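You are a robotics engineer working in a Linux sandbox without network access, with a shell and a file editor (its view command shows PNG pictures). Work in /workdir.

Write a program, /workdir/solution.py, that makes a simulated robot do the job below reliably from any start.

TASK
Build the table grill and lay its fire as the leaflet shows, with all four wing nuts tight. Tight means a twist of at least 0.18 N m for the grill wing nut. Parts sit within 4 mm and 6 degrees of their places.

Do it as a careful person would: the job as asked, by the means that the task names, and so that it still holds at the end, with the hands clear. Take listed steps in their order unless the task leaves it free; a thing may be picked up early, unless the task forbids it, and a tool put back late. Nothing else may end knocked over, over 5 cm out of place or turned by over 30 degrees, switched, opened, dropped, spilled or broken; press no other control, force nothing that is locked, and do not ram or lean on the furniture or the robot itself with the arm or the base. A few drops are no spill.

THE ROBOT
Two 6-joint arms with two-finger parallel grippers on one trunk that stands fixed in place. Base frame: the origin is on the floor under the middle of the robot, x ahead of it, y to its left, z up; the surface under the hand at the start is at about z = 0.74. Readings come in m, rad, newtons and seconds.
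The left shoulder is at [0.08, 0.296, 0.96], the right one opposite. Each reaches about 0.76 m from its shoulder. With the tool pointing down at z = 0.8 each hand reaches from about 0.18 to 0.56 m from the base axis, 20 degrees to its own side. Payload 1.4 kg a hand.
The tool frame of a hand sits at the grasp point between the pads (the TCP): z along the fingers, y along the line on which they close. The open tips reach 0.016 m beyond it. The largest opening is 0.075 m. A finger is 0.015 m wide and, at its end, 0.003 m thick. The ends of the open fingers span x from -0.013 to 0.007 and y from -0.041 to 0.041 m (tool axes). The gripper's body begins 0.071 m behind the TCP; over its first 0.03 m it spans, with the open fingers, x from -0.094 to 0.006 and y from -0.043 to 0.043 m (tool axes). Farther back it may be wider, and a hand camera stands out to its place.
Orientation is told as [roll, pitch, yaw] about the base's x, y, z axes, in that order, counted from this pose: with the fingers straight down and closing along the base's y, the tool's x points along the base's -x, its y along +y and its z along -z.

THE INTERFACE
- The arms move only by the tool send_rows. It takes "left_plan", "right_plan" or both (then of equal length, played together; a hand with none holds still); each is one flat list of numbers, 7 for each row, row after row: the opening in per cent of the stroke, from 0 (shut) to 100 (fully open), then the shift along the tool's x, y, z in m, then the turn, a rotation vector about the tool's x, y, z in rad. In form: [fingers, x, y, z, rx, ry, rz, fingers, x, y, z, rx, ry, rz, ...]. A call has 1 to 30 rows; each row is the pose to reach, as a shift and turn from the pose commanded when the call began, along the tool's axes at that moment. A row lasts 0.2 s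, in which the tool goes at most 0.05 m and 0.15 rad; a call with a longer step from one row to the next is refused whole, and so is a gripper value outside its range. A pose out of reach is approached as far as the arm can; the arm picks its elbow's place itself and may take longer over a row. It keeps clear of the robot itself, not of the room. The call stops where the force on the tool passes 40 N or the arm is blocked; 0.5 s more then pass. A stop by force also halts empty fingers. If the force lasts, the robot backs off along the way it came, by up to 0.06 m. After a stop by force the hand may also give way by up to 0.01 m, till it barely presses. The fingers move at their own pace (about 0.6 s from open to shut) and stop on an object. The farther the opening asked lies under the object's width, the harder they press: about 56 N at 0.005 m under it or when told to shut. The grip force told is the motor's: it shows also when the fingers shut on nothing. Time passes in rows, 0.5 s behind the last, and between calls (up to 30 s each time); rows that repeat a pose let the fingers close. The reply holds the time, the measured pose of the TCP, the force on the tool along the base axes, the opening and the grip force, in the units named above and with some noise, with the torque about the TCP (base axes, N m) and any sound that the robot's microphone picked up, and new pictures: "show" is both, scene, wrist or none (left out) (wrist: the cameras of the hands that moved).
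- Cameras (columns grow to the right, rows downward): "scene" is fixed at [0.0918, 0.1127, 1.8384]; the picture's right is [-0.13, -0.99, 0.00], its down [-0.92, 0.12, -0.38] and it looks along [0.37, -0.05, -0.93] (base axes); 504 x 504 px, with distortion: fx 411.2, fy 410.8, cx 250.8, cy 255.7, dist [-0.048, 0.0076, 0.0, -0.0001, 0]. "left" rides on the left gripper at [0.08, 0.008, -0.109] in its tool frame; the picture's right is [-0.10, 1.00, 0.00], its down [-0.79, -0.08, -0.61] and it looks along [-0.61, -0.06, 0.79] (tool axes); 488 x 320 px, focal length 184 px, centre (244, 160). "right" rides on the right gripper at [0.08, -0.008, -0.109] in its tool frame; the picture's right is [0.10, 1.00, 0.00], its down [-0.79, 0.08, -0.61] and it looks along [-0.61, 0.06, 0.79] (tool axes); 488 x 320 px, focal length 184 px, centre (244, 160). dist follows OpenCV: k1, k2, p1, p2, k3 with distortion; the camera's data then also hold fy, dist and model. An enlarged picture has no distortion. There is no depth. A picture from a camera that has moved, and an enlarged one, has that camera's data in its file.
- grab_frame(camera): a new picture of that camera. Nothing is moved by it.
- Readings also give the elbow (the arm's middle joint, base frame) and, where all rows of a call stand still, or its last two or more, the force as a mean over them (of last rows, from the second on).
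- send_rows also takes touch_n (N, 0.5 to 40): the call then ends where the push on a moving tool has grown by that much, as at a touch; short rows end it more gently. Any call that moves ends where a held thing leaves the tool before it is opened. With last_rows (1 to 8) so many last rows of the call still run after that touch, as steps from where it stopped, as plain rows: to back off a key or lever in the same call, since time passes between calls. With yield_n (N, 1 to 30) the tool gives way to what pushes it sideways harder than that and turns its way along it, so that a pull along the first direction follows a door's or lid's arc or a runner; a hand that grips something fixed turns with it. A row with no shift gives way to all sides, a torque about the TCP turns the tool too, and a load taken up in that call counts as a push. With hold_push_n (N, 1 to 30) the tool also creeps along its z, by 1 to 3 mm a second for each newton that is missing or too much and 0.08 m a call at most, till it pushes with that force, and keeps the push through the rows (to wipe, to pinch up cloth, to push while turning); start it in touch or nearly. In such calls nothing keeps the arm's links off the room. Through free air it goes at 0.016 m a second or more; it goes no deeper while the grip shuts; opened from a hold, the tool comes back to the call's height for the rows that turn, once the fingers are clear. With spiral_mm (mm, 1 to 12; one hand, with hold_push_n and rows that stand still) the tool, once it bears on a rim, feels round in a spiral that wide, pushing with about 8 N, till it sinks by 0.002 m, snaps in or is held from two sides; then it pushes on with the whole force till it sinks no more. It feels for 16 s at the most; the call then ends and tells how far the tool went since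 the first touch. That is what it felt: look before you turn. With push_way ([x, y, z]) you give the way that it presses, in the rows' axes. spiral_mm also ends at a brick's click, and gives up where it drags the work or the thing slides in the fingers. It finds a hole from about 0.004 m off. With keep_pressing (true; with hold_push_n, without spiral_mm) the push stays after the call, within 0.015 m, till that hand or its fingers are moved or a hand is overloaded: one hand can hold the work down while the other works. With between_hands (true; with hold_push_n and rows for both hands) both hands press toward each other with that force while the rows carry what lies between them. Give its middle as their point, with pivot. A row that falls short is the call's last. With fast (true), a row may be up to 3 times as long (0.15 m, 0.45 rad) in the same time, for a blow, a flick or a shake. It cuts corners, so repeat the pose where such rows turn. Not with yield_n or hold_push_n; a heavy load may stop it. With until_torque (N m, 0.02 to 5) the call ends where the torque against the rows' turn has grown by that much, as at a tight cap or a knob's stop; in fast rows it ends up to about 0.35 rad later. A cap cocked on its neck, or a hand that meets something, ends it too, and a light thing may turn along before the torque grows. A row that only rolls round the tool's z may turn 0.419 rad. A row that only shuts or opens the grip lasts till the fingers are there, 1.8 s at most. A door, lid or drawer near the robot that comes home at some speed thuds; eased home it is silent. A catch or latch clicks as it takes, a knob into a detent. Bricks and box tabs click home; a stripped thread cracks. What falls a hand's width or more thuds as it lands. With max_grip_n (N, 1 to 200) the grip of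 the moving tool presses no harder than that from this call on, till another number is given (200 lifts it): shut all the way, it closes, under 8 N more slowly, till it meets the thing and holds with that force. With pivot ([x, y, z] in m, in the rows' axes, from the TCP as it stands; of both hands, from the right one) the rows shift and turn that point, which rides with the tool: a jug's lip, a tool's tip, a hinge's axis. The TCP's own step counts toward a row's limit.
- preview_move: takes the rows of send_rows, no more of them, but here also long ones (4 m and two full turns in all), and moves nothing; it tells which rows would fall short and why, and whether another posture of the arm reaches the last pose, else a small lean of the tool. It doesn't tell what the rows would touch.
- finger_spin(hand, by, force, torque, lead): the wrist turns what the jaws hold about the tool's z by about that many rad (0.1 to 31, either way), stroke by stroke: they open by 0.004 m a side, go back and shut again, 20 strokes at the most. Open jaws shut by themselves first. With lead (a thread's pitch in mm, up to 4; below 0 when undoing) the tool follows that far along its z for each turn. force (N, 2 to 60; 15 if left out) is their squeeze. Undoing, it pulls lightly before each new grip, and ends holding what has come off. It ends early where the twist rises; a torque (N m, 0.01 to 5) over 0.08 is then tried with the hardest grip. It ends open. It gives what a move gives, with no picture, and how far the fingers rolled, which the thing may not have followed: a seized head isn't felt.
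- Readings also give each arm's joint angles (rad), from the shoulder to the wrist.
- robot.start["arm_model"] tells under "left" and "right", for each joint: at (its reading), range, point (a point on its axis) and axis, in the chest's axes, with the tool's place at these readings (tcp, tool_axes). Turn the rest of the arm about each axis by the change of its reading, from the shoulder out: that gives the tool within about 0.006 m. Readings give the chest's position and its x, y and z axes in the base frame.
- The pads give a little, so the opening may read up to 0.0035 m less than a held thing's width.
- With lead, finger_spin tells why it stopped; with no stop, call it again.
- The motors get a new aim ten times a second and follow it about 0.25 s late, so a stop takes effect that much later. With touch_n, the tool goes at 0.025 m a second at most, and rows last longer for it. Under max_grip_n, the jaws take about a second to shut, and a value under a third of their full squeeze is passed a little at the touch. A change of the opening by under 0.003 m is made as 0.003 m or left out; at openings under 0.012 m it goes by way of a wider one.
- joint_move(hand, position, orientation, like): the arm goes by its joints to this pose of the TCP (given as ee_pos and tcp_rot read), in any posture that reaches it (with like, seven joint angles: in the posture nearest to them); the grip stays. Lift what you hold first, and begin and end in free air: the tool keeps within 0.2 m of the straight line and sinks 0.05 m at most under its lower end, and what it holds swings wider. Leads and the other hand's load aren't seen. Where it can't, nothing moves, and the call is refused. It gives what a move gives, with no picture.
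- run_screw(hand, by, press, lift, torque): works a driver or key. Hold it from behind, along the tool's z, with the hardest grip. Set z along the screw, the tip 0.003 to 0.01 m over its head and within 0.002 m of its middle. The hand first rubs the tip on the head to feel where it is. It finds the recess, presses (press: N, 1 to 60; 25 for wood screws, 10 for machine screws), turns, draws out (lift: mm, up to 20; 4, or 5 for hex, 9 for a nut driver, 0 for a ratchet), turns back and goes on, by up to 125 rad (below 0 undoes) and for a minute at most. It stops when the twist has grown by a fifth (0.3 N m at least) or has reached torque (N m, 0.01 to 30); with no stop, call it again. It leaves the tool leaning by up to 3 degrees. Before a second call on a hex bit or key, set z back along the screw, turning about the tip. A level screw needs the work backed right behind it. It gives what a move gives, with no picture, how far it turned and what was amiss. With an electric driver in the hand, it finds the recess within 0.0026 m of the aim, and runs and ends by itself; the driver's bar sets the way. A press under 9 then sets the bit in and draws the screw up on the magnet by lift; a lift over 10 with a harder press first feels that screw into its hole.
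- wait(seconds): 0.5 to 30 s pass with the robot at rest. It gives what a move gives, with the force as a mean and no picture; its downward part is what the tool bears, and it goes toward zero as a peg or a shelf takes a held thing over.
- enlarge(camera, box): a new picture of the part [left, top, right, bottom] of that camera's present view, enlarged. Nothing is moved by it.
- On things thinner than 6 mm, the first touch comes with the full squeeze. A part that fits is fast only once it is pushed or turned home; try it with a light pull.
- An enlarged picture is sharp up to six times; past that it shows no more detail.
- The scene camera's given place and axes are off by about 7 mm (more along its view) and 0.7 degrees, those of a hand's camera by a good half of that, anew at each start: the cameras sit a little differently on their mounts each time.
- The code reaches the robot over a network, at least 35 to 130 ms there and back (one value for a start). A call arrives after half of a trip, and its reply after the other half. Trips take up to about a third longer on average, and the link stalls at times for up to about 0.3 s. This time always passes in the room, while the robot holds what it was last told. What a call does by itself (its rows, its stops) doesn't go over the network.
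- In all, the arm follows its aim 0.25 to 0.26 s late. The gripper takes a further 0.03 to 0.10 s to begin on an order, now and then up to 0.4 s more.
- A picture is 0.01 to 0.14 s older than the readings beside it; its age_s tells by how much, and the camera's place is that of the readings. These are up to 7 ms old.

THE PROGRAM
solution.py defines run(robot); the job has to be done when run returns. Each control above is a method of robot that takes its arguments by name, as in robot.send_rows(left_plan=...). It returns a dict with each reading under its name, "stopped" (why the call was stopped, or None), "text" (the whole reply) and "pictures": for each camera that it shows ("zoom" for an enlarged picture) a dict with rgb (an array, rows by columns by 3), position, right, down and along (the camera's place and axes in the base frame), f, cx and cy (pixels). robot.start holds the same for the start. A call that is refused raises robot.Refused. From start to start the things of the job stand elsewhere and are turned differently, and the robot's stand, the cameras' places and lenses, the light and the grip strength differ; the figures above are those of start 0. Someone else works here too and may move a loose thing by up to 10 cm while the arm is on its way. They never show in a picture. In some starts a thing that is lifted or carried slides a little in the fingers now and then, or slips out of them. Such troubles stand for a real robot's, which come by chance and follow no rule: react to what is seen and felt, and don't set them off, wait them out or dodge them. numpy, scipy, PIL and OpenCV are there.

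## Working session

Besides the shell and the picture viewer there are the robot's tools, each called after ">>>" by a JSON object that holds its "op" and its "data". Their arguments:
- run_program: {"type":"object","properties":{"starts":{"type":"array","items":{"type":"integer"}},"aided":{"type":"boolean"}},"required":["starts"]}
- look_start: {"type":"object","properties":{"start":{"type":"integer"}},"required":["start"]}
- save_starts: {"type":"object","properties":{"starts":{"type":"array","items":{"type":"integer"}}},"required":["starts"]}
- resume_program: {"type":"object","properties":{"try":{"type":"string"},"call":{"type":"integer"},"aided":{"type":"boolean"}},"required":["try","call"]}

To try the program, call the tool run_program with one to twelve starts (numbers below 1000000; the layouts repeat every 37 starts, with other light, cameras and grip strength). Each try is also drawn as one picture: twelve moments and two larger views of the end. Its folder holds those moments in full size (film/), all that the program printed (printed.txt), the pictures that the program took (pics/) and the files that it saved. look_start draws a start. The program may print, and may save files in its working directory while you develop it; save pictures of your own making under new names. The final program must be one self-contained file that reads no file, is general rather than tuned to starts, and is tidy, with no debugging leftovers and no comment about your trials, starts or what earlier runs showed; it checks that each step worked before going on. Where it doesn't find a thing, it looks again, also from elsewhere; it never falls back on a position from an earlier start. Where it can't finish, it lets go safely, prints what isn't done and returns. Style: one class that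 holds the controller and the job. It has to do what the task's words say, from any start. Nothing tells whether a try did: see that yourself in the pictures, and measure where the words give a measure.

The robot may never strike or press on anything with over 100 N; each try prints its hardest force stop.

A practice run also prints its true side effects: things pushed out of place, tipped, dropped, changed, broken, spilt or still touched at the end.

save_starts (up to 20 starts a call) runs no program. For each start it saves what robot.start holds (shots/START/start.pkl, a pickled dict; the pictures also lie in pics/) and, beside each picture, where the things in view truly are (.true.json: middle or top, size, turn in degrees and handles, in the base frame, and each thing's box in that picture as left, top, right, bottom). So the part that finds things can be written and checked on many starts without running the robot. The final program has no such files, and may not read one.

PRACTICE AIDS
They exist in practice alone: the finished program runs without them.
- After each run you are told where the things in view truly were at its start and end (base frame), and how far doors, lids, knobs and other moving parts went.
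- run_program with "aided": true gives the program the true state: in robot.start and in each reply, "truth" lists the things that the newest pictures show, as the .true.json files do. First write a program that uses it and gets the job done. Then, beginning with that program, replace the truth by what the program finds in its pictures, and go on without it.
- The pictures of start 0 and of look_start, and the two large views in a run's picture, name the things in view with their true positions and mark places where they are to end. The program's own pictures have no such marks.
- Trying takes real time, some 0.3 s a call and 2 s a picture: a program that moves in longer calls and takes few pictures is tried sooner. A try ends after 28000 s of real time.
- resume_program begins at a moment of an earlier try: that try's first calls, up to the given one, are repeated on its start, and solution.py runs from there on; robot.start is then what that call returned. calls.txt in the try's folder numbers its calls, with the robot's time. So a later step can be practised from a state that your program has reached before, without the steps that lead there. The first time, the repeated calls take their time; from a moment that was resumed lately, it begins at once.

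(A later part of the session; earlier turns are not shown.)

```bash
cd /workdir/src; cat 5_job.py
```

```text
# ---------------------------------------------------------------- the controller and the job

class GrillBuilder:
    """Keeps the estimate of robot and parts, moves the arms and carries out the leaflet's steps.

    A frame has a parent (none for the room), a place in it, and a slice of the filter's covariance.
    """

    def __init__(self, robot):
        self.robot = robot
        self.frames, self.things, self.cov = [], [], np.zeros((0, 0))
        self.plate, self.reply = None, robot.start
        self.sites, self.clues, self.phantoms, self.tried = [], [], [], []
        self.scene = self.add_frame("scene", None, told_pose(robot.start["pictures"]["scene"]), spread_of(7, 12))
        self.arms = [self.add_arm(name, side) for name, side in (("left", 1), ("right", -1))]
        self.add_thing("trunk", None, np.eye(4), spread_of(0.1, 0.1))

    # ------------------------------------------------------------ the estimate

    def add_frame(self, name, parent, place, spread, **more):
        first = len(self.cov)
        self.cov = block_diag(self.cov, np.diag(np.square(spread)))
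        self.frames.append(Bag(at=slice(first, len(self.cov)), name=name, parent=parent, place=place, **more))
        return self.frames[-1]

    def add_thing(self, name, parent, place, spread):
        self.things.append(self.add_frame(f"{name} {len(self.frames)}", parent, place, spread, kind=name,
                                          body=KINDS[name].body, seat=None, turned=0.0, tight=False))
        return self.things[-1]

    def add_arm(self, name, side):
        start = self.robot.start
        foot = pose(np.add(start["chest position"], start["arm_model"][name]["point"][0]))
        told = self.told_tool(start, name)
        mount = inv(told) @ told_pose(start["pictures"][name])
        q = joints_for(inv(foot) @ told)
        base = self.add_frame(f"{name} base", None, foot, spread_of(3, 10))
        joints = self.add_frame(f"{name} joints", base, None, JOINT_ERRORS.ravel(), q=q, errors=np.zeros((4, 6)))
        tool = self.add_frame(f"{name} tool", joints, np.eye(4), spread_of(5, 35))
        camera = self.add_frame(name, tool, mount, spread_of((3, 3, 6), 6))
        return Bag(name=name, side=side, foot=foot, mount=mount, base=base, joints=joints, tool=tool, camera=camera,
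                   aim=None, bias=np.zeros(6), friction=FRICTION, opening=STROKE, width=start[f"{name}_grip_width"],
                   held=None, empty_bias=None, release=STROKE, parked=False)

    @staticmethod
    def told_tool(reply, name):
        return pose(reply[f"{name}_ee_pos"], Rotation.from_euler("xyz", reply[f"{name}_tcp_rot"]).as_matrix()) @ DOWN

    def where(self, frame):
        """A frame's pose in the room."""
        if frame is None:
            return np.eye(4)
        if frame.place is None:
            return self.where(frame.parent) @ chain(frame.q + self.joint_error(frame))[0]
        return self.where(frame.parent) @ frame.place

    @staticmethod
    def joint_error(joints):
        return (joints.errors * error_weights(joints.q)).sum(0)

    def influence(self, frame):
        """How each of the filter's errors moves a frame, as a step of the room."""
        if frame is None:
            return np.zeros((6, len(self.cov)))
        moves = self.influence(frame.parent)
        if frame.place is None:
            _, points, axes = chain(frame.q + self.joint_error(frame))
            turns = carry(self.where(frame.parent)) @ np.c_[np.cross(points, axes), axes].T
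            moves[:, frame.at] = np.hstack([turns * weights for weights in error_weights(frame.q)])
        else:
            moves[:, frame.at] = carry(self.where(frame))
        return moves

    def correct(self, change):
        for frame in self.frames:
            if frame.place is None:
                frame.errors = frame.errors + change[frame.at].reshape(4, 6)
            else:
                frame.place = frame.place @ step(change[frame.at])

    def doubt(self, frame, spread, about=np.eye(4)):
        """Add uncertainty to a frame, given at a pose in its own axes."""
        moves = carry(about) * spread
        self.cov[frame.at, frame.at] += moves @ moves.T

    def put(self, frame, parent, place, spread, about=np.eye(4)):
        """Start the estimate of a frame anew."""
        frame.parent, frame.place = parent, place
        self.cov[frame.at] = self.cov[:, frame.at] = 0
        self.doubt(frame, spread, about)

    def note_posture(self, arm, told):
        """Take a new reading of the tool; the passing joint errors fade with the way that was gone."""
        joints = arm.joints
        q = joints_for(inv(arm.foot) @ told)
        if np.isnan(q).any():
            return
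        keep = np.repeat(np.exp(-abs(q - joints.q).sum() / np.array([np.inf, np.inf, 1.0, 0.006])), 6)
        joints.q, joints.errors = q, joints.errors * keep.reshape(4, 6)
        self.cov[joints.at] *= keep[:, None]
        self.cov[:, joints.at] *= keep
        self.cov[joints.at, joints.at] += np.diag(JOINT_ERRORS.ravel() ** 2 * (1 - keep ** 2))

    # ------------------------------------------------------------ seeing

    def picture(self, camera, box, zoom):
        """A view of a box of a camera's picture, pieced together from enlargements."""
        size = np.array(self.robot.start["pictures"][camera.name]["rgb"].shape[1::-1])
        low, high = np.clip(box, 0, size)
        tile = np.ceil(size / np.clip((size / np.maximum(high - low, 1)).min(), zoom, 5.9))
        spare = np.maximum(tile - (high - low), 0) / 2
        first, last = np.clip([low - spare, high + spare - tile], 0, size - tile)
        counts = np.ceil((last - first - 4).clip(0) / (tile - 6)).astype(int) + 1
        tiles = [self.robot.enlarge(camera=camera.name, box=[int(n) for n in (u, v, u + tile[0], v + tile[1])])
                 ["pictures"]["zoom"] for u in np.linspace(first[0], last[0], counts[0])
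                 for v in np.linspace(first[1], last[1], counts[1])]
        view = view_of(tiles)
        view.camera = camera
        for arm in self.arms:
            if camera is arm.camera:
                self.note_posture(arm, view.told @ inv(arm.mount))
        return view

    def picture_of(self, camera, points, margin=0.008, zoom=1.9):
        """A view that holds these points of the room as far as the camera sees them."""
        lens = self.robot.start["pictures"][camera.name]
        seen = apply(inv(self.where(camera)), points)
        pixels = project(Bag(f=lens["f"], centre=np.array([lens["cx"], lens["cy"]])), seen)
        border = margin * lens["f"] / max(seen[:, 2].mean(), 0.1) + 2
        low, high = pixels.min(0) - border, pixels.max(0) + border
        if camera is not self.scene:
            high[1] = min(high[1], 240)
        return self.picture(camera, (low, high), zoom)

    def screens(self, camera, without=()):
        """What may stand in a camera's way: the things and the hands."""
        back = inv(self.where(camera))
        found = [(thing.body, back @ self.where(thing), 0.0003) for thing in self.things if thing not in without]
        for arm in self.arms:
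            tool = back @ self.where(arm.tool)
            if arm.tool not in without:
                found += [(body, tool @ place, 0.001) for body, place in zip(FINGERS, finger_places(arm.width))]
                found.append((HOUSING if camera is arm.camera else PALM, tool, 0.002))
            if camera is self.scene and not arm.parked:
                _, points, axes = chain(arm.joints.q)
                for start, end in zip(points[1:3], points[2:4]):
                    along = (end - start) / norm(end - start)
                    limb = pose(start, np.c_[along, axes[1], np.cross(along, axes[1])])
                    found.append((LIMB, back @ arm.foot @ limb, 0))
        return found

    def group(self, thing):
        """A thing with all that rides on it."""
        return [thing] + [other for other in self.things if other.parent is thing]

    def fit(self, view, frame, items, screens):
        """Fit items to a view, within what the estimate allows for their frame."""
        eye, T = self.where(view.camera), self.where(frame)
        moves = carry(inv(T)) @ (self.influence(frame) - self.influence(view.camera))
        corners = np.vstack([apply(place, body.box) for body, place in items])
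        ray = np.r_[corners.mean(0) - apply(inv(T), eye[:3, 3]), 0, 0, 0]
        size = norm(np.ptp(corners, axis=0))
        # The models are good to a tenth of a millimetre or two, which tells the more on the distance.
        blur = 0.0002 + 0.0003 * norm(ray)
        noise = np.diag(np.r_[[blur] * 3, [blur / size] * 3] ** 2) + np.outer(ray, ray) * (blur / size) ** 2
        spread = np.linalg.cholesky(moves @ self.cov @ moves.T + noise)
        fit = align(view, items, inv(eye) @ T, spread, screens)
        fit.gain = self.cov @ moves.T @ np.linalg.inv(spread).T
        fit.step = spread @ fit.moved
        return fit

    def measure(self, view, frame, items=None, least=SEEN, wide=False):
        """Update the estimate by a frame's fit in a view. Gives the fit; its score is under least if it failed.

        With wide, a doubtful fit is tried again as if the thing had shifted and the arm erred more than is usual.
        """
        members = [frame] if items else self.group(frame)
        items = items or [(part.body, np.eye(4) if part is frame else part.place) for part in members]
        screens = self.screens(view.camera, members)
        fit = self.fit(view, frame, items, screens)
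        if wide and fit.score < 0.7:
            before = self.cov.copy()
            self.unsettle(frame, view.camera)
            second = self.fit(view, frame, items, screens)
            if second.score > max(fit.score + 0.07, least) and len(second.points) > 0.6 * len(fit.points):
                fit = second
            else:
                self.cov = before
        # After a long step the fit is repeated, since the filter is linear only over short ones.
        if fit.score >= least and (norm(fit.step[:3]) > 0.004 or norm(fit.step[3:]) > 0.03):
            self.correct(fit.gain @ fit.moved)
            fit = self.fit(view, frame, items, self.screens(view.camera, members))
        if fit.score >= least:
            self.correct(fit.gain @ fit.moved)
            self.cov -= fit.gain @ (np.eye(6) - np.linalg.inv(fit.information)) @ fit.gain.T
        return fit

    def unsettle(self, thing, camera):
        """Allow for a thing's having slid in the fingers or on its support, and for an unusual error of the arm."""
        for arm in self.arms:
            if thing is arm.held:
                return self.doubt(thing, spread_of((3, 1, 3), (50, 100, 50)), inv(thing.place) @ pose(PAD))
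        spread = spread_of(2, 50) if thing.parent else spread_of((3, 3, 0.2), (2, 2, 40))
        self.doubt(thing, spread, pose(turn=self.where(thing)[:3, :3].T))
        for arm in self.arms:
            if camera is arm.camera:
                slow = arm.joints.at.start + np.arange(12, 18)
                self.cov[slow, slow] += 0.008 ** 2

    def corners(self, *things):
        return np.vstack([apply(self.where(thing), thing.body.box) for thing in things])

    def look(self, camera, thing, margin=0.008):
        """Picture a thing and measure it. Gives the fit."""
        return self.measure(self.picture_of(camera, self.corners(thing), margin), thing, wide=True)

    # ------------------------------------------------------------ moving

    def call(self, control, **arguments):
        reply = self.reply = getattr(self.robot, control)(**arguments)
        for arm in self.arms:
            self.note_posture(arm, self.told_tool(reply, arm.name))
            arm.width = reply[f"{arm.name}_grip_width"]
        for arm in self.arms:
            if arm.held and (arm.width < 0.0007 or "left the tool" in (reply["stopped"] or "")):
                arm.aim, part = None, arm.held
                self.forget(part)
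                raise RuntimeError(f"the {part.kind} slipped out of the fingers")
        return reply

    def posture(self, arm, tool):
        """The joint readings at which the tool truly has this pose, or these poses."""
        q = joints_for(inv(self.where(arm.base)) @ tool @ inv(arm.tool.place))
        return q - self.joint_error(arm.joints)

    def tools_at(self, arm, postures):
        base, error = self.where(arm.base), self.joint_error(arm.joints)
        return np.array([base @ chain(q + error)[0] @ arm.tool.place for q in postures])

    def relax(self, arm):
        """Command the arm to where it stands, which ends any push and makes its aim known."""
        arm.aim = np.clip(arm.joints.q + arm.bias, *LIMITS)
        T = arm.foot @ chain(arm.aim)[0] @ DOWN
        self.call("joint_move", hand=arm.name, position=T[:3, 3].tolist(),
                  orientation=Rotation.from_matrix(T[:3, :3]).as_euler("xyz").tolist())

    def send(self, arm, aims, **options):
        """Send one row for each of these aims of the joints. Gives the reason if the robot stopped them."""
        if arm.aim is None:
            self.relax(arm)
        scale = 3 if options.get("fast") else 1
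        path = [arm.aim]
        for aim, length in zip(aims, row_lengths([arm.aim, *aims], 0.047 * scale, 0.143 * scale)):
            path += list(np.linspace(path[-1], aim, int(length) + 2)[1:])
        for first in range(0, len(path) - 1, 30):
            start = inv(chain(path[first])[0])
            rows = [(100 * arm.opening / STROKE, *unstep(start @ chain(q)[0])) for q in path[first + 1:][:30]]
            reply = self.call("send_rows", **{f"{arm.name}_plan": np.ravel(rows).tolist()}, **options)
            if reply["stopped"] or "out of reach" in reply["text"]:
                arm.aim = None
                return reply["stopped"] or "out of reach"
        arm.aim = path[-1]
        return None

    def drive(self, arm, postures, speed=1.0, learn=0.3, **options):
        """Follow a path of postures; each moving joint is aimed ahead by what its friction holds it back."""
        if arm.aim is None:
            self.relax(arm)
        arm.parked = False
        start = trail = arm.joints.q
        aims, play = [], 0.0012
        for q in paced([start, *postures], speed):
            trail = np.clip(trail, q - play, q + play)
            aims.append(q + arm.bias + arm.friction * (q - trail) / play)
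        stopped = self.send(arm, aims, **options)
        if not stopped:
            miss = np.where(abs(q - start) > 0.01, q - arm.joints.q, 0).clip(-0.05 * learn, 0.05 * learn)
            arm.bias = np.clip(arm.bias + learn * miss, -0.06, 0.06)
            if not arm.held:
                arm.friction = np.clip(arm.friction + 0.1 * miss * (q - trail) / play, 0.4 * FRICTION, 2 * FRICTION)
        return stopped

    def straight(self, arm, tool, start=None):
        """Postures along the straight way of the tool to a pose."""
        start = self.where(arm.tool) if start is None else start
        way = unstep(inv(start) @ tool)
        count = int(max(norm(way[:3]) / 0.01, norm(way[3:]) / 0.08)) + 1
        return self.posture(arm, between(start, tool, np.arange(1, count + 1) / count))

    def move(self, arm, tool, speed=0.5, **options):
        """Move the tool straight to a pose."""
        postures = self.straight(arm, tool)
        if leeway(postures).min() < -0.01:
            raise RuntimeError(f"the {arm.name} arm cannot reach its aim")
        return self.drive(arm, postures, speed, **options)

    def nudge(self, arm, tool, points, upward):
        """Bring points of the tool's frame to where that pose has them, by as few joints as pays."""
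        _, pivots, axes = chain(arm.joints.q + self.joint_error(arm.joints))
        back = inv(self.where(arm.base))
        here = apply(back @ self.where(arm.tool), points)
        weights = np.array([1, 1, upward]) / np.sqrt(len(points))
        miss = ((apply(back @ tool, points) - here) * weights).ravel()
        levers = np.array([(np.cross(axis, here - pivot) * weights).ravel() for pivot, axis in zip(pivots, axes)]).T
        choices = []
        for joints in (np.arange(1, 64)[:, None] >> np.arange(6)) & 1:
            used = levers * joints
            change = np.linalg.solve(used.T @ used + 0.01 ** 2 * np.eye(6), used.T @ miss)
            choices.append((norm(miss - used @ change) ** 2 + ((used * LANDING) ** 2).sum() / 2, change))
        return self.drive(arm, [arm.joints.q + min(choices, key=lambda choice: choice[0])[1]])

    def settle(self, arm, tool, points, within, upward=1.0, tries=5):
        """Nudge till no point is farther than this from its place. Tells whether that was so from the first."""
        for done in range(tries):
            miss = (apply(tool, points) - apply(self.where(arm.tool), points)) * (1, 1, upward)
            if norm(miss).max() < within:
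                return done == 0
            self.nudge(arm, tool, points, upward)
        return False

    def set_fingers(self, arm, opening, **options):
        arm.opening = float(np.clip(opening, 0, STROKE))
        if arm.aim is None:
            self.relax(arm)
        return self.send(arm, [arm.aim], **options)

    def cloud(self, *without):
        """Points on everything that a hand could hit."""
        points = [apply(self.where(thing), thing.body.cloud) for thing in self.things if thing not in without]
        if not (self.all("leg stand") and self.all("shield stand")):
            points.append(np.mgrid[0.42:0.75:0.01, -0.3:0.5:0.01, 0.835:0.84:0.01].reshape(3, -1).T)
        return np.vstack(points)

    def lifted(self, arm, tool, level):
        """The tool raised to a level, and drawn toward the arm's foot if it cannot get there otherwise."""
        top = raised(tool, max(level - tool[2, 3], 0))
        inward = (arm.foot - tool)[:3, 3] * (1, 1, 0)
        for pull in np.arange(0, 0.16, 0.015):
            for lean in (0, 0.15, 0.3):
                turn = pose(turn=lean * np.cross(UP, inward) / norm(inward))
                near = pose(top[:3, 3] + pull * inward / norm(inward), (turn @ top)[:3, :3])
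                if leeway(self.posture(arm, near)) > 0.02:
                    return near
        return tool

    def route(self, arm, goal, room=0.02):
        """The lowest way through free air to a posture."""
        ends = self.tools_at(arm, [arm.joints.q, goal])
        cloud = self.cloud(arm.held)
        load = arm.held and (arm.held.body, arm.held.place)
        width, routes = max(arm.width, arm.opening), []
        for level in (TABLE, *(ends[:, 2, 3].min() + np.arange(0.02, 0.2, 0.025))):
            tops = [self.lifted(arm, end, level) for end in ends]
            path = [arm.joints.q, *self.straight(arm, tops[0], ends[0]), *self.straight(arm, tops[1], ends[1])[::-1]]
            path = np.array([*path, goal])
            path = fine(path[leeway(path) > -0.05], 0.05)
            tools = self.tools_at(arm, path)
            rooms = np.array([hand_clearance(tool, width, cloud, load, room) for tool in tools])
            away = [norm((tools - end)[:, :2, 3]) for end in ends]
            needs = np.minimum(min(rooms[0], 0.005) + 0.4 * away[0], min(rooms[-1], 0.005) + 0.4 * away[1])
            routes.append(((rooms - needs.clip(None, room)).min(), path))
            if routes[-1][0] > -0.002:
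                break
        spare, path = max(routes, key=lambda route: route[0])
        if spare < -0.8 * room:
            raise RuntimeError(f"the {arm.name} arm has no free way")
        return path[1:]

    def travel(self, arm, tool):
        """Take the tool through free air to a pose, with the other arm out of the way."""
        self.park(*(other for other in self.arms if other is not arm))
        goal = self.posture(arm, tool)
        if leeway(goal) < -0.01:
            raise RuntimeError(f"the {arm.name} arm cannot reach its aim")
        stopped = self.drive(arm, self.route(arm, goal))
        if stopped:
            raise RuntimeError(f"the {arm.name} arm was stopped on its way: {stopped}")

    def park(self, *arms):
        for arm in arms:
            if not arm.parked:
                aside = joints_for(tool_pose((0.02, 0.28 * arm.side, 0.05), 1.5 * arm.side))
                arm.parked = not self.drive(arm, self.route(arm, aside))
```

```bash
cd /workdir/src; cat 7_plan.py; cat dev_base.py dev_show.py dev_x6.py
```

```text
    # ------------------------------------------------------------ planning

    def loose(self, name):
        return [part for part in self.all(name) if part.seat is None]

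    def seats(self, name):
        """The free seats of a kind of part as poses on the foot plate, each in all the turns that will do."""
        base = self.all("bowl")[0].seat @ flat(0, 0, -0.026) if name == "shield" else np.eye(4)
        taken = [part.seat for part in self.all(name) if part.seat is not None]
        spots = [base @ pose(np.array(spot) * MM) for spot in KINDS[name].seats]
        spots = [spot for spot in spots if all(norm((spot - other)[:3, 3]) > 0.01 for other in taken)]
        if name == "bowl" and spots:  # its pockets go to the back unless the arms can hardly work there
            back, front = sorted(turns_of("plate", spots[0]), key=lambda spot: -(self.plate.place @ spot)[0, 1])
            spots = [back if self.shield_cost(back) < self.shield_cost(front) + 4 else front]
        return [turns_of(name, spot) for spot in spots]

    def guides(self, name, seat):
        """The parts that decide where exactly a seat is."""
        if name in ("bowl", "handle", "nut"):
            reach = 0.2 if name == "bowl" else 0.06
            return [leg for leg in self.all("leg") if norm((leg.seat - seat)[:2, 3]) < reach]
        return self.all({"pan": "", "leg": "", "log": "grate", "lighter": "grate"}.get(name, "bowl"))

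    def goal(self, name, seat):
        """A seat's pose in the room."""
        guides, shift = self.guides(name, seat), np.eye(4)
        if name in ("bowl", "handle", "nut"):
            due, found = [np.array([apply(getattr(leg, field), STUD_TIP) for leg in guides]) * (1, 1, 0)
                          for field in ("seat", "place")]
            arms = due - due.mean(0)
            yaw = np.cross(arms, found - found.mean(0))[:, 2].sum() / max((arms ** 2).sum(), 1e-9)
            shift = flat(*found.mean(0), yaw) @ pose(-due.mean(0))
        elif guides:
            shift = guides[0].place @ inv(guides[0].seat)
        return self.where(self.plate) @ shift @ seat

    def strain(self, arm, tools, lift):
        """What it costs to work at these tool poses; infinite if they, or the poses above, are out of reach."""
        room = np.minimum(leeway(self.posture(arm, tools)), leeway(self.posture(arm, raised(tools, lift))))
        sight = PAD - arm.mount[:3, 3]
        tilt, slant = [np.arccos((-tools[..., 2, :3] @ way).clip(-1, 1)) for way in (UP, sight / norm(sight))]
        cost = (tilt / 0.6) ** 2 + 4 * (slant - 0.7).clip(0) ** 2 + 5 * (0.25 - room).clip(0)
        return np.where((room > 0.035) & (tilt < 1.15), cost, np.inf)

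    @staticmethod
    def best_opening(tool, width, cloud, lift):
        """The most room that the open hand has on its way down to a pose, and the opening that gives it."""
        choices = []
        for opening in np.minimum(width + np.array([0.02, 0.013, 0.008]), STROKE):
            room = 0.006
            for height in np.linspace(0, lift, 4):
                if room > 0:
                    room = min(room, hand_clearance(raised(tool, height), opening, cloud, far=0.006))
            choices.append((room, opening))
            if room > 0.0055:
                break
        return max(choices)

    def plan(self, part, goals, lift, start=None, limit=np.inf, checks=150, known=None):
        """The cheapest way to take a part and bring it to one of these poses with one grip, if there is one."""
        takes, holds, widths, costs = grips_of(part.kind)
        start = self.where(part) if start is None else start
        picks, places = start @ takes, np.array(goals)[:, None] @ holds
        totals = np.array([costs + self.distrust(arm, picks) + self.strain(arm, picks, HOVER)
                           + 1.5 * self.strain(arm, places, lift) for arm in self.arms])
        others, best, known = self.cloud(part), None, {} if known is None else known
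        checks += len(known)

        def room(tool, width, at, height):
            key = tuple(np.r_[tool.ravel(), width].round(4))
            if key not in known:
                near = others[norm(others - tool[:3, 3]) < 0.26]
                known[key] = self.best_opening(tool, width, np.vstack([near, apply(at, part.body.cloud)]), height)
            return known[key]

        for index in np.argsort(totals, axis=None):
            side, goal, grip = np.unravel_index(index, totals.shape)
            cost = totals[side, goal, grip]
            if cost >= limit or len(known) > checks:
                break
            first, opening = room(picks[grip], widths[grip], start, HOVER)
            if first > 0.001:
                second, release = room(places[goal, grip], widths[grip], goals[goal], lift)
                cost += 300 * ((0.005 - np.array([first, second])).clip(0)).sum()
                if second > 0.001 and cost < limit:
                    limit, best = cost, Bag(arm=self.arms[side], part=part, goal=goal, take=takes[grip], cost=cost,
                                            hold=holds[grip], width=widths[grip], opening=opening, release=release)
        return best

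    def distrust(self, arm, tools):
        """The cost of these tool poses for being like the ones that have led to trouble."""
        return sum(np.exp(-((tools - tool) ** 2 * (5, 5, 5, 1000)).sum((-1, -2)))
                   for other, tool in self.tried if other is arm)

    def shield_cost(self, seat):
        """What it costs to bring the wind shield to the pockets of a bowl on this seat."""
        goal = self.goal("bowl", seat) @ pose(np.subtract(KINDS["shield"].seats[0], KINDS["bowl"].seats[0]) * MM)
        plans = [self.plan(part, turns_of("shield", goal), 0.04) for part in self.all("shield")]
        return sum(plan.cost if plan else 99 for plan in plans)

    def plan_step(self, name):
        """The plan for the hardest of a kind's free seats, with the part that suits it best."""
        plans = []
        for seats in self.seats(name):
            goals, best = [self.goal(name, seat) for seat in seats], None
            for part in self.loose(name):
                best = self.plan(part, goals, KINDS[name].lead * MM + 0.02, limit=best.cost if best else np.inf) or best
            if best:
                best.seat = seats[best.goal]
                plans.append(best)
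        return max(plans, key=lambda plan: plan.cost, default=None)

    def free_spots(self, part):
        """Upright poses for a part with room round them, the handiest first. The grate may lie across the bowl."""
        if part.kind == "grate":
            yield from (self.where(self.all("bowl")[0]) @ flat(x, 0, 0.045, PI / 2) for x in (0, 0.025, -0.025))
        table = ConvexHull(self.sites).equations
        points = np.mgrid[0.24:0.56:0.02, -0.4:0.5:0.02].reshape(2, -1).T
        points = points[(points @ table[:, :2].T + table[:, 2]).max(1) < -0.3 * part.body.high[0]]
        cloud, used = self.cloud(part), []
        for point in points[np.argsort(norm((points - (0.34, 0)) * (1.5, 1)))]:
            if all(norm(point - other) > 0.05 for other in used):
                near = cloud[norm(cloud[:, :2] - point) < 0.18] * (1, 1, 0) + (0, 0, TABLE + 0.002)
                for yaw in np.arange(0, KINDS[part.kind].period - 0.01, PI / 6):
                    spot = flat(*point, TABLE, yaw)
                    if (abs(apply(inv(spot), near))[:, :2] - part.body.high[:2]).max(1).min(initial=1) > 0.02:
                        used.append(point)
                        yield spot

    def plan_relay(self, name, direct):
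        """The plan to set a part down from where it goes home much better than by the direct plan, if there is one."""
        seats = turns_of(name, direct.seat) if direct else sum(self.seats(name), [])
        goals = [self.goal(name, seat) for seat in seats]
        best, limit = None, direct.cost - 1.5 if direct else np.inf
        for part in self.loose(name) if limit > 0.5 and name != "shield" else ():
            known = {}
            alone = self.plan(part, [self.where(part)], 0, known=known) or self.where(part)[2, 2] < 0.9
            for spot in islice(self.free_spots(part), 72 if alone else 0):
                spots = turns_of(name, spot)
                first = len(known) < 700 and self.plan(part, spots, 0.025, None, limit / 0.3, 30, known)
                rest = first and limit - 0.3 * first.cost
                second = first and self.plan(part, goals, KINDS[name].lead * MM + 0.02, spot, rest, 30, known)
                if second:
                    best, limit, first.spot = first, second.cost + 0.3 * first.cost - 0.3, spots[first.goal]
        return best

    def shifts(self, part):
        """Shifts that bring a part nearer to an arm, away from the trunk or clear of the rest, the best first."""
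        start, choices = self.where(part), []
        others = self.cloud(part, *self.all("trunk")) * (1, 1, 0) + (0, 0, TABLE + 0.003)
        fixed = self.cloud(*(thing for thing in self.things if thing.kind in ORDER and not thing.parent))

        def awkward(place):
            room = max(clearance(part.body, apply(inv(place), others)), 0)
            return max(self.distance(place[:3, 3]) - 0.44, 0) + 3 * max(0.232 - place[0, 3], 0) - room, room

        before, first_room = awkward(start)
        for way in ring(1.0):
            toll = 0
            for length in np.arange(0.01, 0.16, 0.01):
                shift = np.r_[way * length, 0]
                if clearance(part.body, apply(inv(pose(shift) @ start), fixed)) < 0.003:
                    break
                after, room = awkward(pose(shift) @ start)
                toll = toll if room >= min(first_room, 0.002) else 0.2
                if after < before - 0.012:
                    choices.append((after + toll + 0.1 * length, shift))
        return [shift for _, shift in sorted(choices, key=lambda choice: choice[0])]

    def plan_drag(self, part):
        """The arm, the tool's pose on a part (in its frame) and the shift with which to draw it to a handier place."""
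        start, others, own = self.where(part), self.cloud(part), self.cloud()
        points = apply(start, np.reshape(KINDS[part.kind].presses, (-1, 3)) * MM)
        if start[2, 2] < 0.99:
            points = [np.r_[self.corners(part).mean(0)[:2], apply(start, part.body.cloud)[:, 2].max()]]
        choices = []
        for arm, point in product(self.arms, points):
            ways = np.arctan2(*(point - arm.foot[:3, 3])[1::-1]), PI
            for way, lean, roll in product(ways, (0, 0.2, 0.4, 0.6, 0.8, 0.9, 1.0), np.arange(4) * PI / 2):
                tool = pressing(point, way, lean, roll)
                room = leeway(self.posture(arm, np.array([raised(tool, 0.025), raised(tool, -PRESS)]))).min()
                if room > 0.04:
                    cost = lean ** 2 + 3 * max(0.25 - room, 0) + 5 * norm((point - start[:3, 3])[:2])
                    choices.append((cost + self.distrust(arm, tool), arm, tool))
        choices = [(arm, tool) for _, arm, tool in sorted(choices, key=lambda choice: choice[0])[:150]
                   if hand_clearance(raised(tool, 0.004), 0, own) > 0.002]
        for shift, (arm, tool) in product(self.shifts(part)[:40], choices[:12]):
            tools = [pose(shift * share) @ tool for share in np.linspace(0, 1, 5)]
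            if leeway(self.posture(arm, np.array(tools))).min() > 0.04:
                if all(hand_clearance(raised(tool, 0.002), 0, others) > 0.002 for tool in tools):
                    return Bag(arm=arm, part=part, take=inv(start) @ tool, shift=shift, opening=0)
        return None
# ---- dev only
import pickle, time, signal, os, sys, traceback, json
np.set_printoptions(precision=1, suppress=True, linewidth=200)
class Tap:
    def __init__(s, robot): s.r=robot; s.start=robot.start; s.Refused=robot.Refused; s.n=0; s.t=0; s.f=open('calls.log','w'); s.last=robot.start; s.true={}
    def __getattr__(s, name):
        def f(**k):
            r=getattr(s.r,name)(**k); s.n+=1; s.t=r.get('time',s.t)
            tr=r.get('truth')
            if tr:
                tr=tr['things'] if isinstance(tr,dict) else tr
                for n in {t['name'] for t in tr}: s.true[n]=[t for t in tr if t['name']==n]
            if name!='enlarge':
                s.last=r
                extra={a:(len(b)//7 if a.endswith('plan') else b) for a,b in k.items() if a not in('position','orientation')}
                keep=[l for l in r['text'].split('\n') if not l.startswith(('left_','right_','chest','time'))]
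                h='left' if 'left_plan' in k or k.get('hand')=='left' else 'right'
                print(s.n,s.t,name,extra,r['stopped'],r[h+'_contact_force'],r[h+'_ft_torque'],r[h+'_grip_width'],r[h+'_grip_force'],keep,file=s.f,flush=True)
            return r
        return f
def overlay(view,fits,path):
    im=(255*(np.clip(view.rgb,0,255)/255.)**.7).astype(np.uint8)[...,::-1].copy()
    for f in fits:
        for p,w in zip(project(view,apply(f.T,f.points)),f.fits):
            cv2.circle(im,tuple((p*16).round().astype(int).tolist()),8,(0,255,0) if w>.3 else (255,0,255),-1,cv2.LINE_AA,4)
    cv2.imwrite(path,im,[cv2.IMWRITE_JPEG_QUALITY,88])
class Dev(GrillBuilder):
    def __init__(s, robot, resume=None):
        tap=Tap(robot); s.t0=time.time(); s.logf=open('log.txt','w'); os.makedirs('o',exist_ok=True); os.makedirs('ck',exist_ok=True)
        if resume:
            st,n,start=pickle.load(open(resume,'rb')); s.__dict__.update(st); tap.n=n; tap.start=start; s.robot=tap
            for t in s.things: t.body=KINDS[t.kind].body
            for a in s.arms: a.__dict__.setdefault('friction',FRICTION)
            [s.__dict__.setdefault(k,[]) for k in('clues','tried','phantoms')]; s.prepared=1
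            if not s.__dict__.get('sites'): s.sites=[s.where(t)[:2,3] for t in s.things if t.kind!='trunk']
            for f in s.frames:
                if hasattr(f,'kind'): f.body=KINDS[f.kind].body
            s.reply=robot.start
        else: super().__init__(tap)
    def log(s,*a): print('%d %.0fs'%(s.robot.n,s.robot.t),*a,file=s.logf,flush=True)
    def checkpoint(s,tag):
        st={k:v for k,v in s.__dict__.items() if k not in('robot','logf','t0','reply') and not callable(v)}
        fs=[f for f in s.frames if hasattr(f,'kind')]
        for t in fs: t.body=None
        pickle.dump((st,s.robot.n,s.robot.start),open(f'ck/{s.robot.n}.pkl','wb'))
        for t in fs: t.body=KINDS[t.kind].body
        s.log('== CHECKPOINT',tag,'real %.0f cpu %.0f'%(time.time()-s.t0,time.process_time()))
    def picture(s,*a,**k):
        v=super().picture(*a,**k); v.n=s.robot.n; v.shown=[]; return v
    def measure(s,view,frame,*a,**k):
        f=super().measure(view,frame,*a,**k); view.shown.append(f); overlay(view,view.shown,'o/%04d.jpg'%view.n)
        s.log('   see',frame.name,'%.2f'%f.score,len(f.points),f.step*1000,'m%.1f'%norm(f.moved)); return f
    def send(s,arm,aims,**k):
        r=super().send(arm,aims,**k)
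        if r and 'torque' not in r: s.log('   STOP',r)
        return r
    def terr(s,part):
        def one(p):
            key={'plate':'foot plate','leg':'grill leg','nut':'wing nut','lighter':'firelighter'}.get(p.kind,p.kind)
            c=[t for n,l in s.robot.true.items() if n.endswith(key) for t in l]
            if not c: return None
            T=s.where(p); e=apply(T,(p.body.low+p.body.high)/2*(0,0,1)); t=min(c,key=lambda t:norm(np.array(t['centre'])-e))
            return np.r_[(e-t['centre'])*1000,np.degrees(wrap(yaw_of(T)-np.radians(t['yaw']),KINDS[p.kind].period))],t['tilt']
        ref=[b for b in s.all('bowl') if b.seat is not None and b is not part]
        a,b=one(part),one(ref[0] if ref else s.plate)
        return '' if a is None or b is None else 'E'+str(a[0]-b[0])+'t%d'%a[1]
    def take(s,plan):
        show(s,plan); super().take(plan); s.log('  held',unstep(pose(-PAD)@plan.part.place@plan.hold@pose(PAD))*1000,'w%.1f'%(plan.arm.width*1000))
    def lower(s,plan,shift,*a):
        o=super().lower(plan,shift,*a); s.log('  lower',np.array(shift)*1000,'->',o*1000,'F%.0f'%s.reply[plan.arm.name+'_contact_force'][2],s.terr(plan.part)); return o
    def nudge(s,arm,tool,points,upward):
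        m=lambda:(apply(s.where(arm.tool),points)-apply(tool,points)).mean(0)*1000
        a=m(); q=arm.joints.q; r=super().nudge(arm,tool,points,upward); s.log('   see nudge',a,'->',m(),(arm.joints.q-q)*1000); return r
    def leave(s,plan):
        super().leave(plan); s.log('RESULT',unstep(inv(plan.seat)@plan.part.place)*1000,s.terr(plan.part))
    def find_wings(s,arm,nut):
        super().find_wings(arm,nut); s.log('   see wings',(nut.place-nut.seat)[:3,3]*1000,'yaw %.0f'%np.degrees(wrap(yaw_of(s.where(nut)),PI)))
    def stroke(s,arm,nut,tilt,first,last):
        w=arm.width; m=(apply(s.where(arm.tool),PAD)-apply(s.where(nut),NUT_GRIP))*1000; r=super().stroke(arm,nut,tilt,first,last)
        s.log('  stroke %s tilt %.1f %.2f>%.2f at %.2f sum %.1f w %.0f T %.2f h %.1f'%(arm.name[0],tilt,first,last,s.hand_yaw(arm,last),nut.turned,w*1000,s.reply[arm.name+'_ft_torque'][2],(nut.place-nut.seat)[2,3]*1000),m,r); return r
    def set_down(s,arm,spot): s.log('RELAY to',spot[:2,3]*1000,'%.0f'%np.degrees(yaw_of(spot))); return super().set_down(arm,spot)
    def adopt(s,view,name,place,rest):
        if s.plate: s.log('ADOPT',name,place[:3,3]*1000,'up %.1f'%rest[2,2])
        return super().adopt(view,name,place,rest)
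    def advance(s,name):
        try: r=super().advance(name)
        except Exception as e:
            s.log('TROUBLE',name,repr(e)[:200],[f.name for f in traceback.extract_tb(e.__traceback__)][2:]); raise
        s.checkpoint(('DONE ' if r else 'piece ')+name); return r
    def recover(s):
        try: super().recover()
        except Exception as e:
            s.log('TROUBLE in recover',repr(e)[:200],[f.name for f in traceback.extract_tb(e.__traceback__)][2:]); raise
        s.checkpoint('recovered')
    def prepare(s):
        if getattr(s,'prepared',0): return
        super().prepare(); s.prepared=1; s.checkpoint('prepared %s'%s.missing())
    def set_in(s,plan):
        try: super().set_in(plan)
        except Exception as e: s.log('  set_in failed',repr(e)[:200]); raise
    def forget(s,t): s.log('FORGET',t.name,s.where(t)[:3,3]*1000); super().forget(t)
    def scan(s,spot,*a,**k): s.log('  scan',np.array(spot[:2])*1000); super().scan(spot,*a,**k)
    def sitting(s,arm,parts):
        r=super().sitting(arm,parts); s.log('  sitting',[(p.kind,round(p.score,2),p in r) for p in parts]); return r
    def drag(s,plan):
        a=s.where(plan.part); T=a@plan.take
        s.log('DRAG',plan.part.name,plan.arm.name,a[:2,3]*1000,'by',plan.shift*1000,'z',T[:3,2]*100,'x',T[:3,0]*100); super().drag(plan)
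        s.log('  dragged',[(s.where(p)-a)[:2,3]*1000 for p in s.loose(plan.part.kind)],'%.0f'%np.degrees(wrap(yaw_of(plan.part.place)-yaw_of(a))))
def dev_run(robot, body, limit, resume=None):
    def boom(*a): raise TimeoutError('watchdog')
    signal.signal(signal.SIGALRM,boom); signal.alarm(limit); cv2.setNumThreads(1)
    d=Dev(robot,resume)
    try: body(d)
    except Exception: d.log(traceback.format_exc()); print(traceback.format_exc()[-120:])
    d.checkpoint('end')
def show(d,plan):
    T=d.where(plan.part)@plan.take; U=(d.goal(plan.part.kind,plan.seat) if hasattr(plan,'seat') else plan.spot)@plan.hold
    d.log('PLAN',plan.part.name,plan.arm.name,'cost %.1f'%plan.cost,'seat',plan.seat[:2,3]*1000 if hasattr(plan,'seat') else 'table','pad',apply(plan.hold,PAD)*1000,'tilt %.0f'%np.degrees(np.arcsin(-T[2,0])),'yaws %.0f %.0f'%(np.degrees(yaw_of(T@DOWN)),np.degrees(yaw_of(U@DOWN))),'%.0f %.0f'%(plan.opening*1000,plan.release*1000),'lean %.2f'%rotvec(inv(plan.hold)@plan.take)[0],'from',d.where(plan.part)[:2,3]*1000)
def off(d,plan,tag): d.log('  ',tag,d.offset(plan.arm,plan.seat)*1000,'F',d.robot.last[plan.arm.name+'_contact_force'])
def body(d):
    d.prepare()
    for name in ('handle','bowl','grate','log'):
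        for k in range(3):
            hard=[p for p in d.loose(name) if not (lambda q:q and q.cost<9)(d.plan(p,[d.where(p)],0))]
            pl=[x for x in (d.plan_drag(p) for p in hard) if x]
            if hard and not pl: d.log('NO DRAG',name)
            if not pl: break
            try: d.drag(pl[0]); d.log('   truth',[t['centre'] for n,l in d.robot.true.items() if n.endswith(name) for t in l])
            except RuntimeError as e: d.log('TROUBLE',e); d.recover()
    d.checkpoint('dragged')
    sh=d.loose('shield')[0]; spot=flat(.42,d.where(sh)[1,3],.80,PI/2)
    plan=d.plan(sh,turns_of('shield',spot),.02); plan.spot=spot; d.take(plan)
    v=d.picture_of(d.scene,d.corners(sh,*d.all('shield stand')),zoom=4.5); d.measure(v,sh); d.measure(v,d.all('shield stand')[0])
def run(robot): dev_run(robot,body,1800)
```

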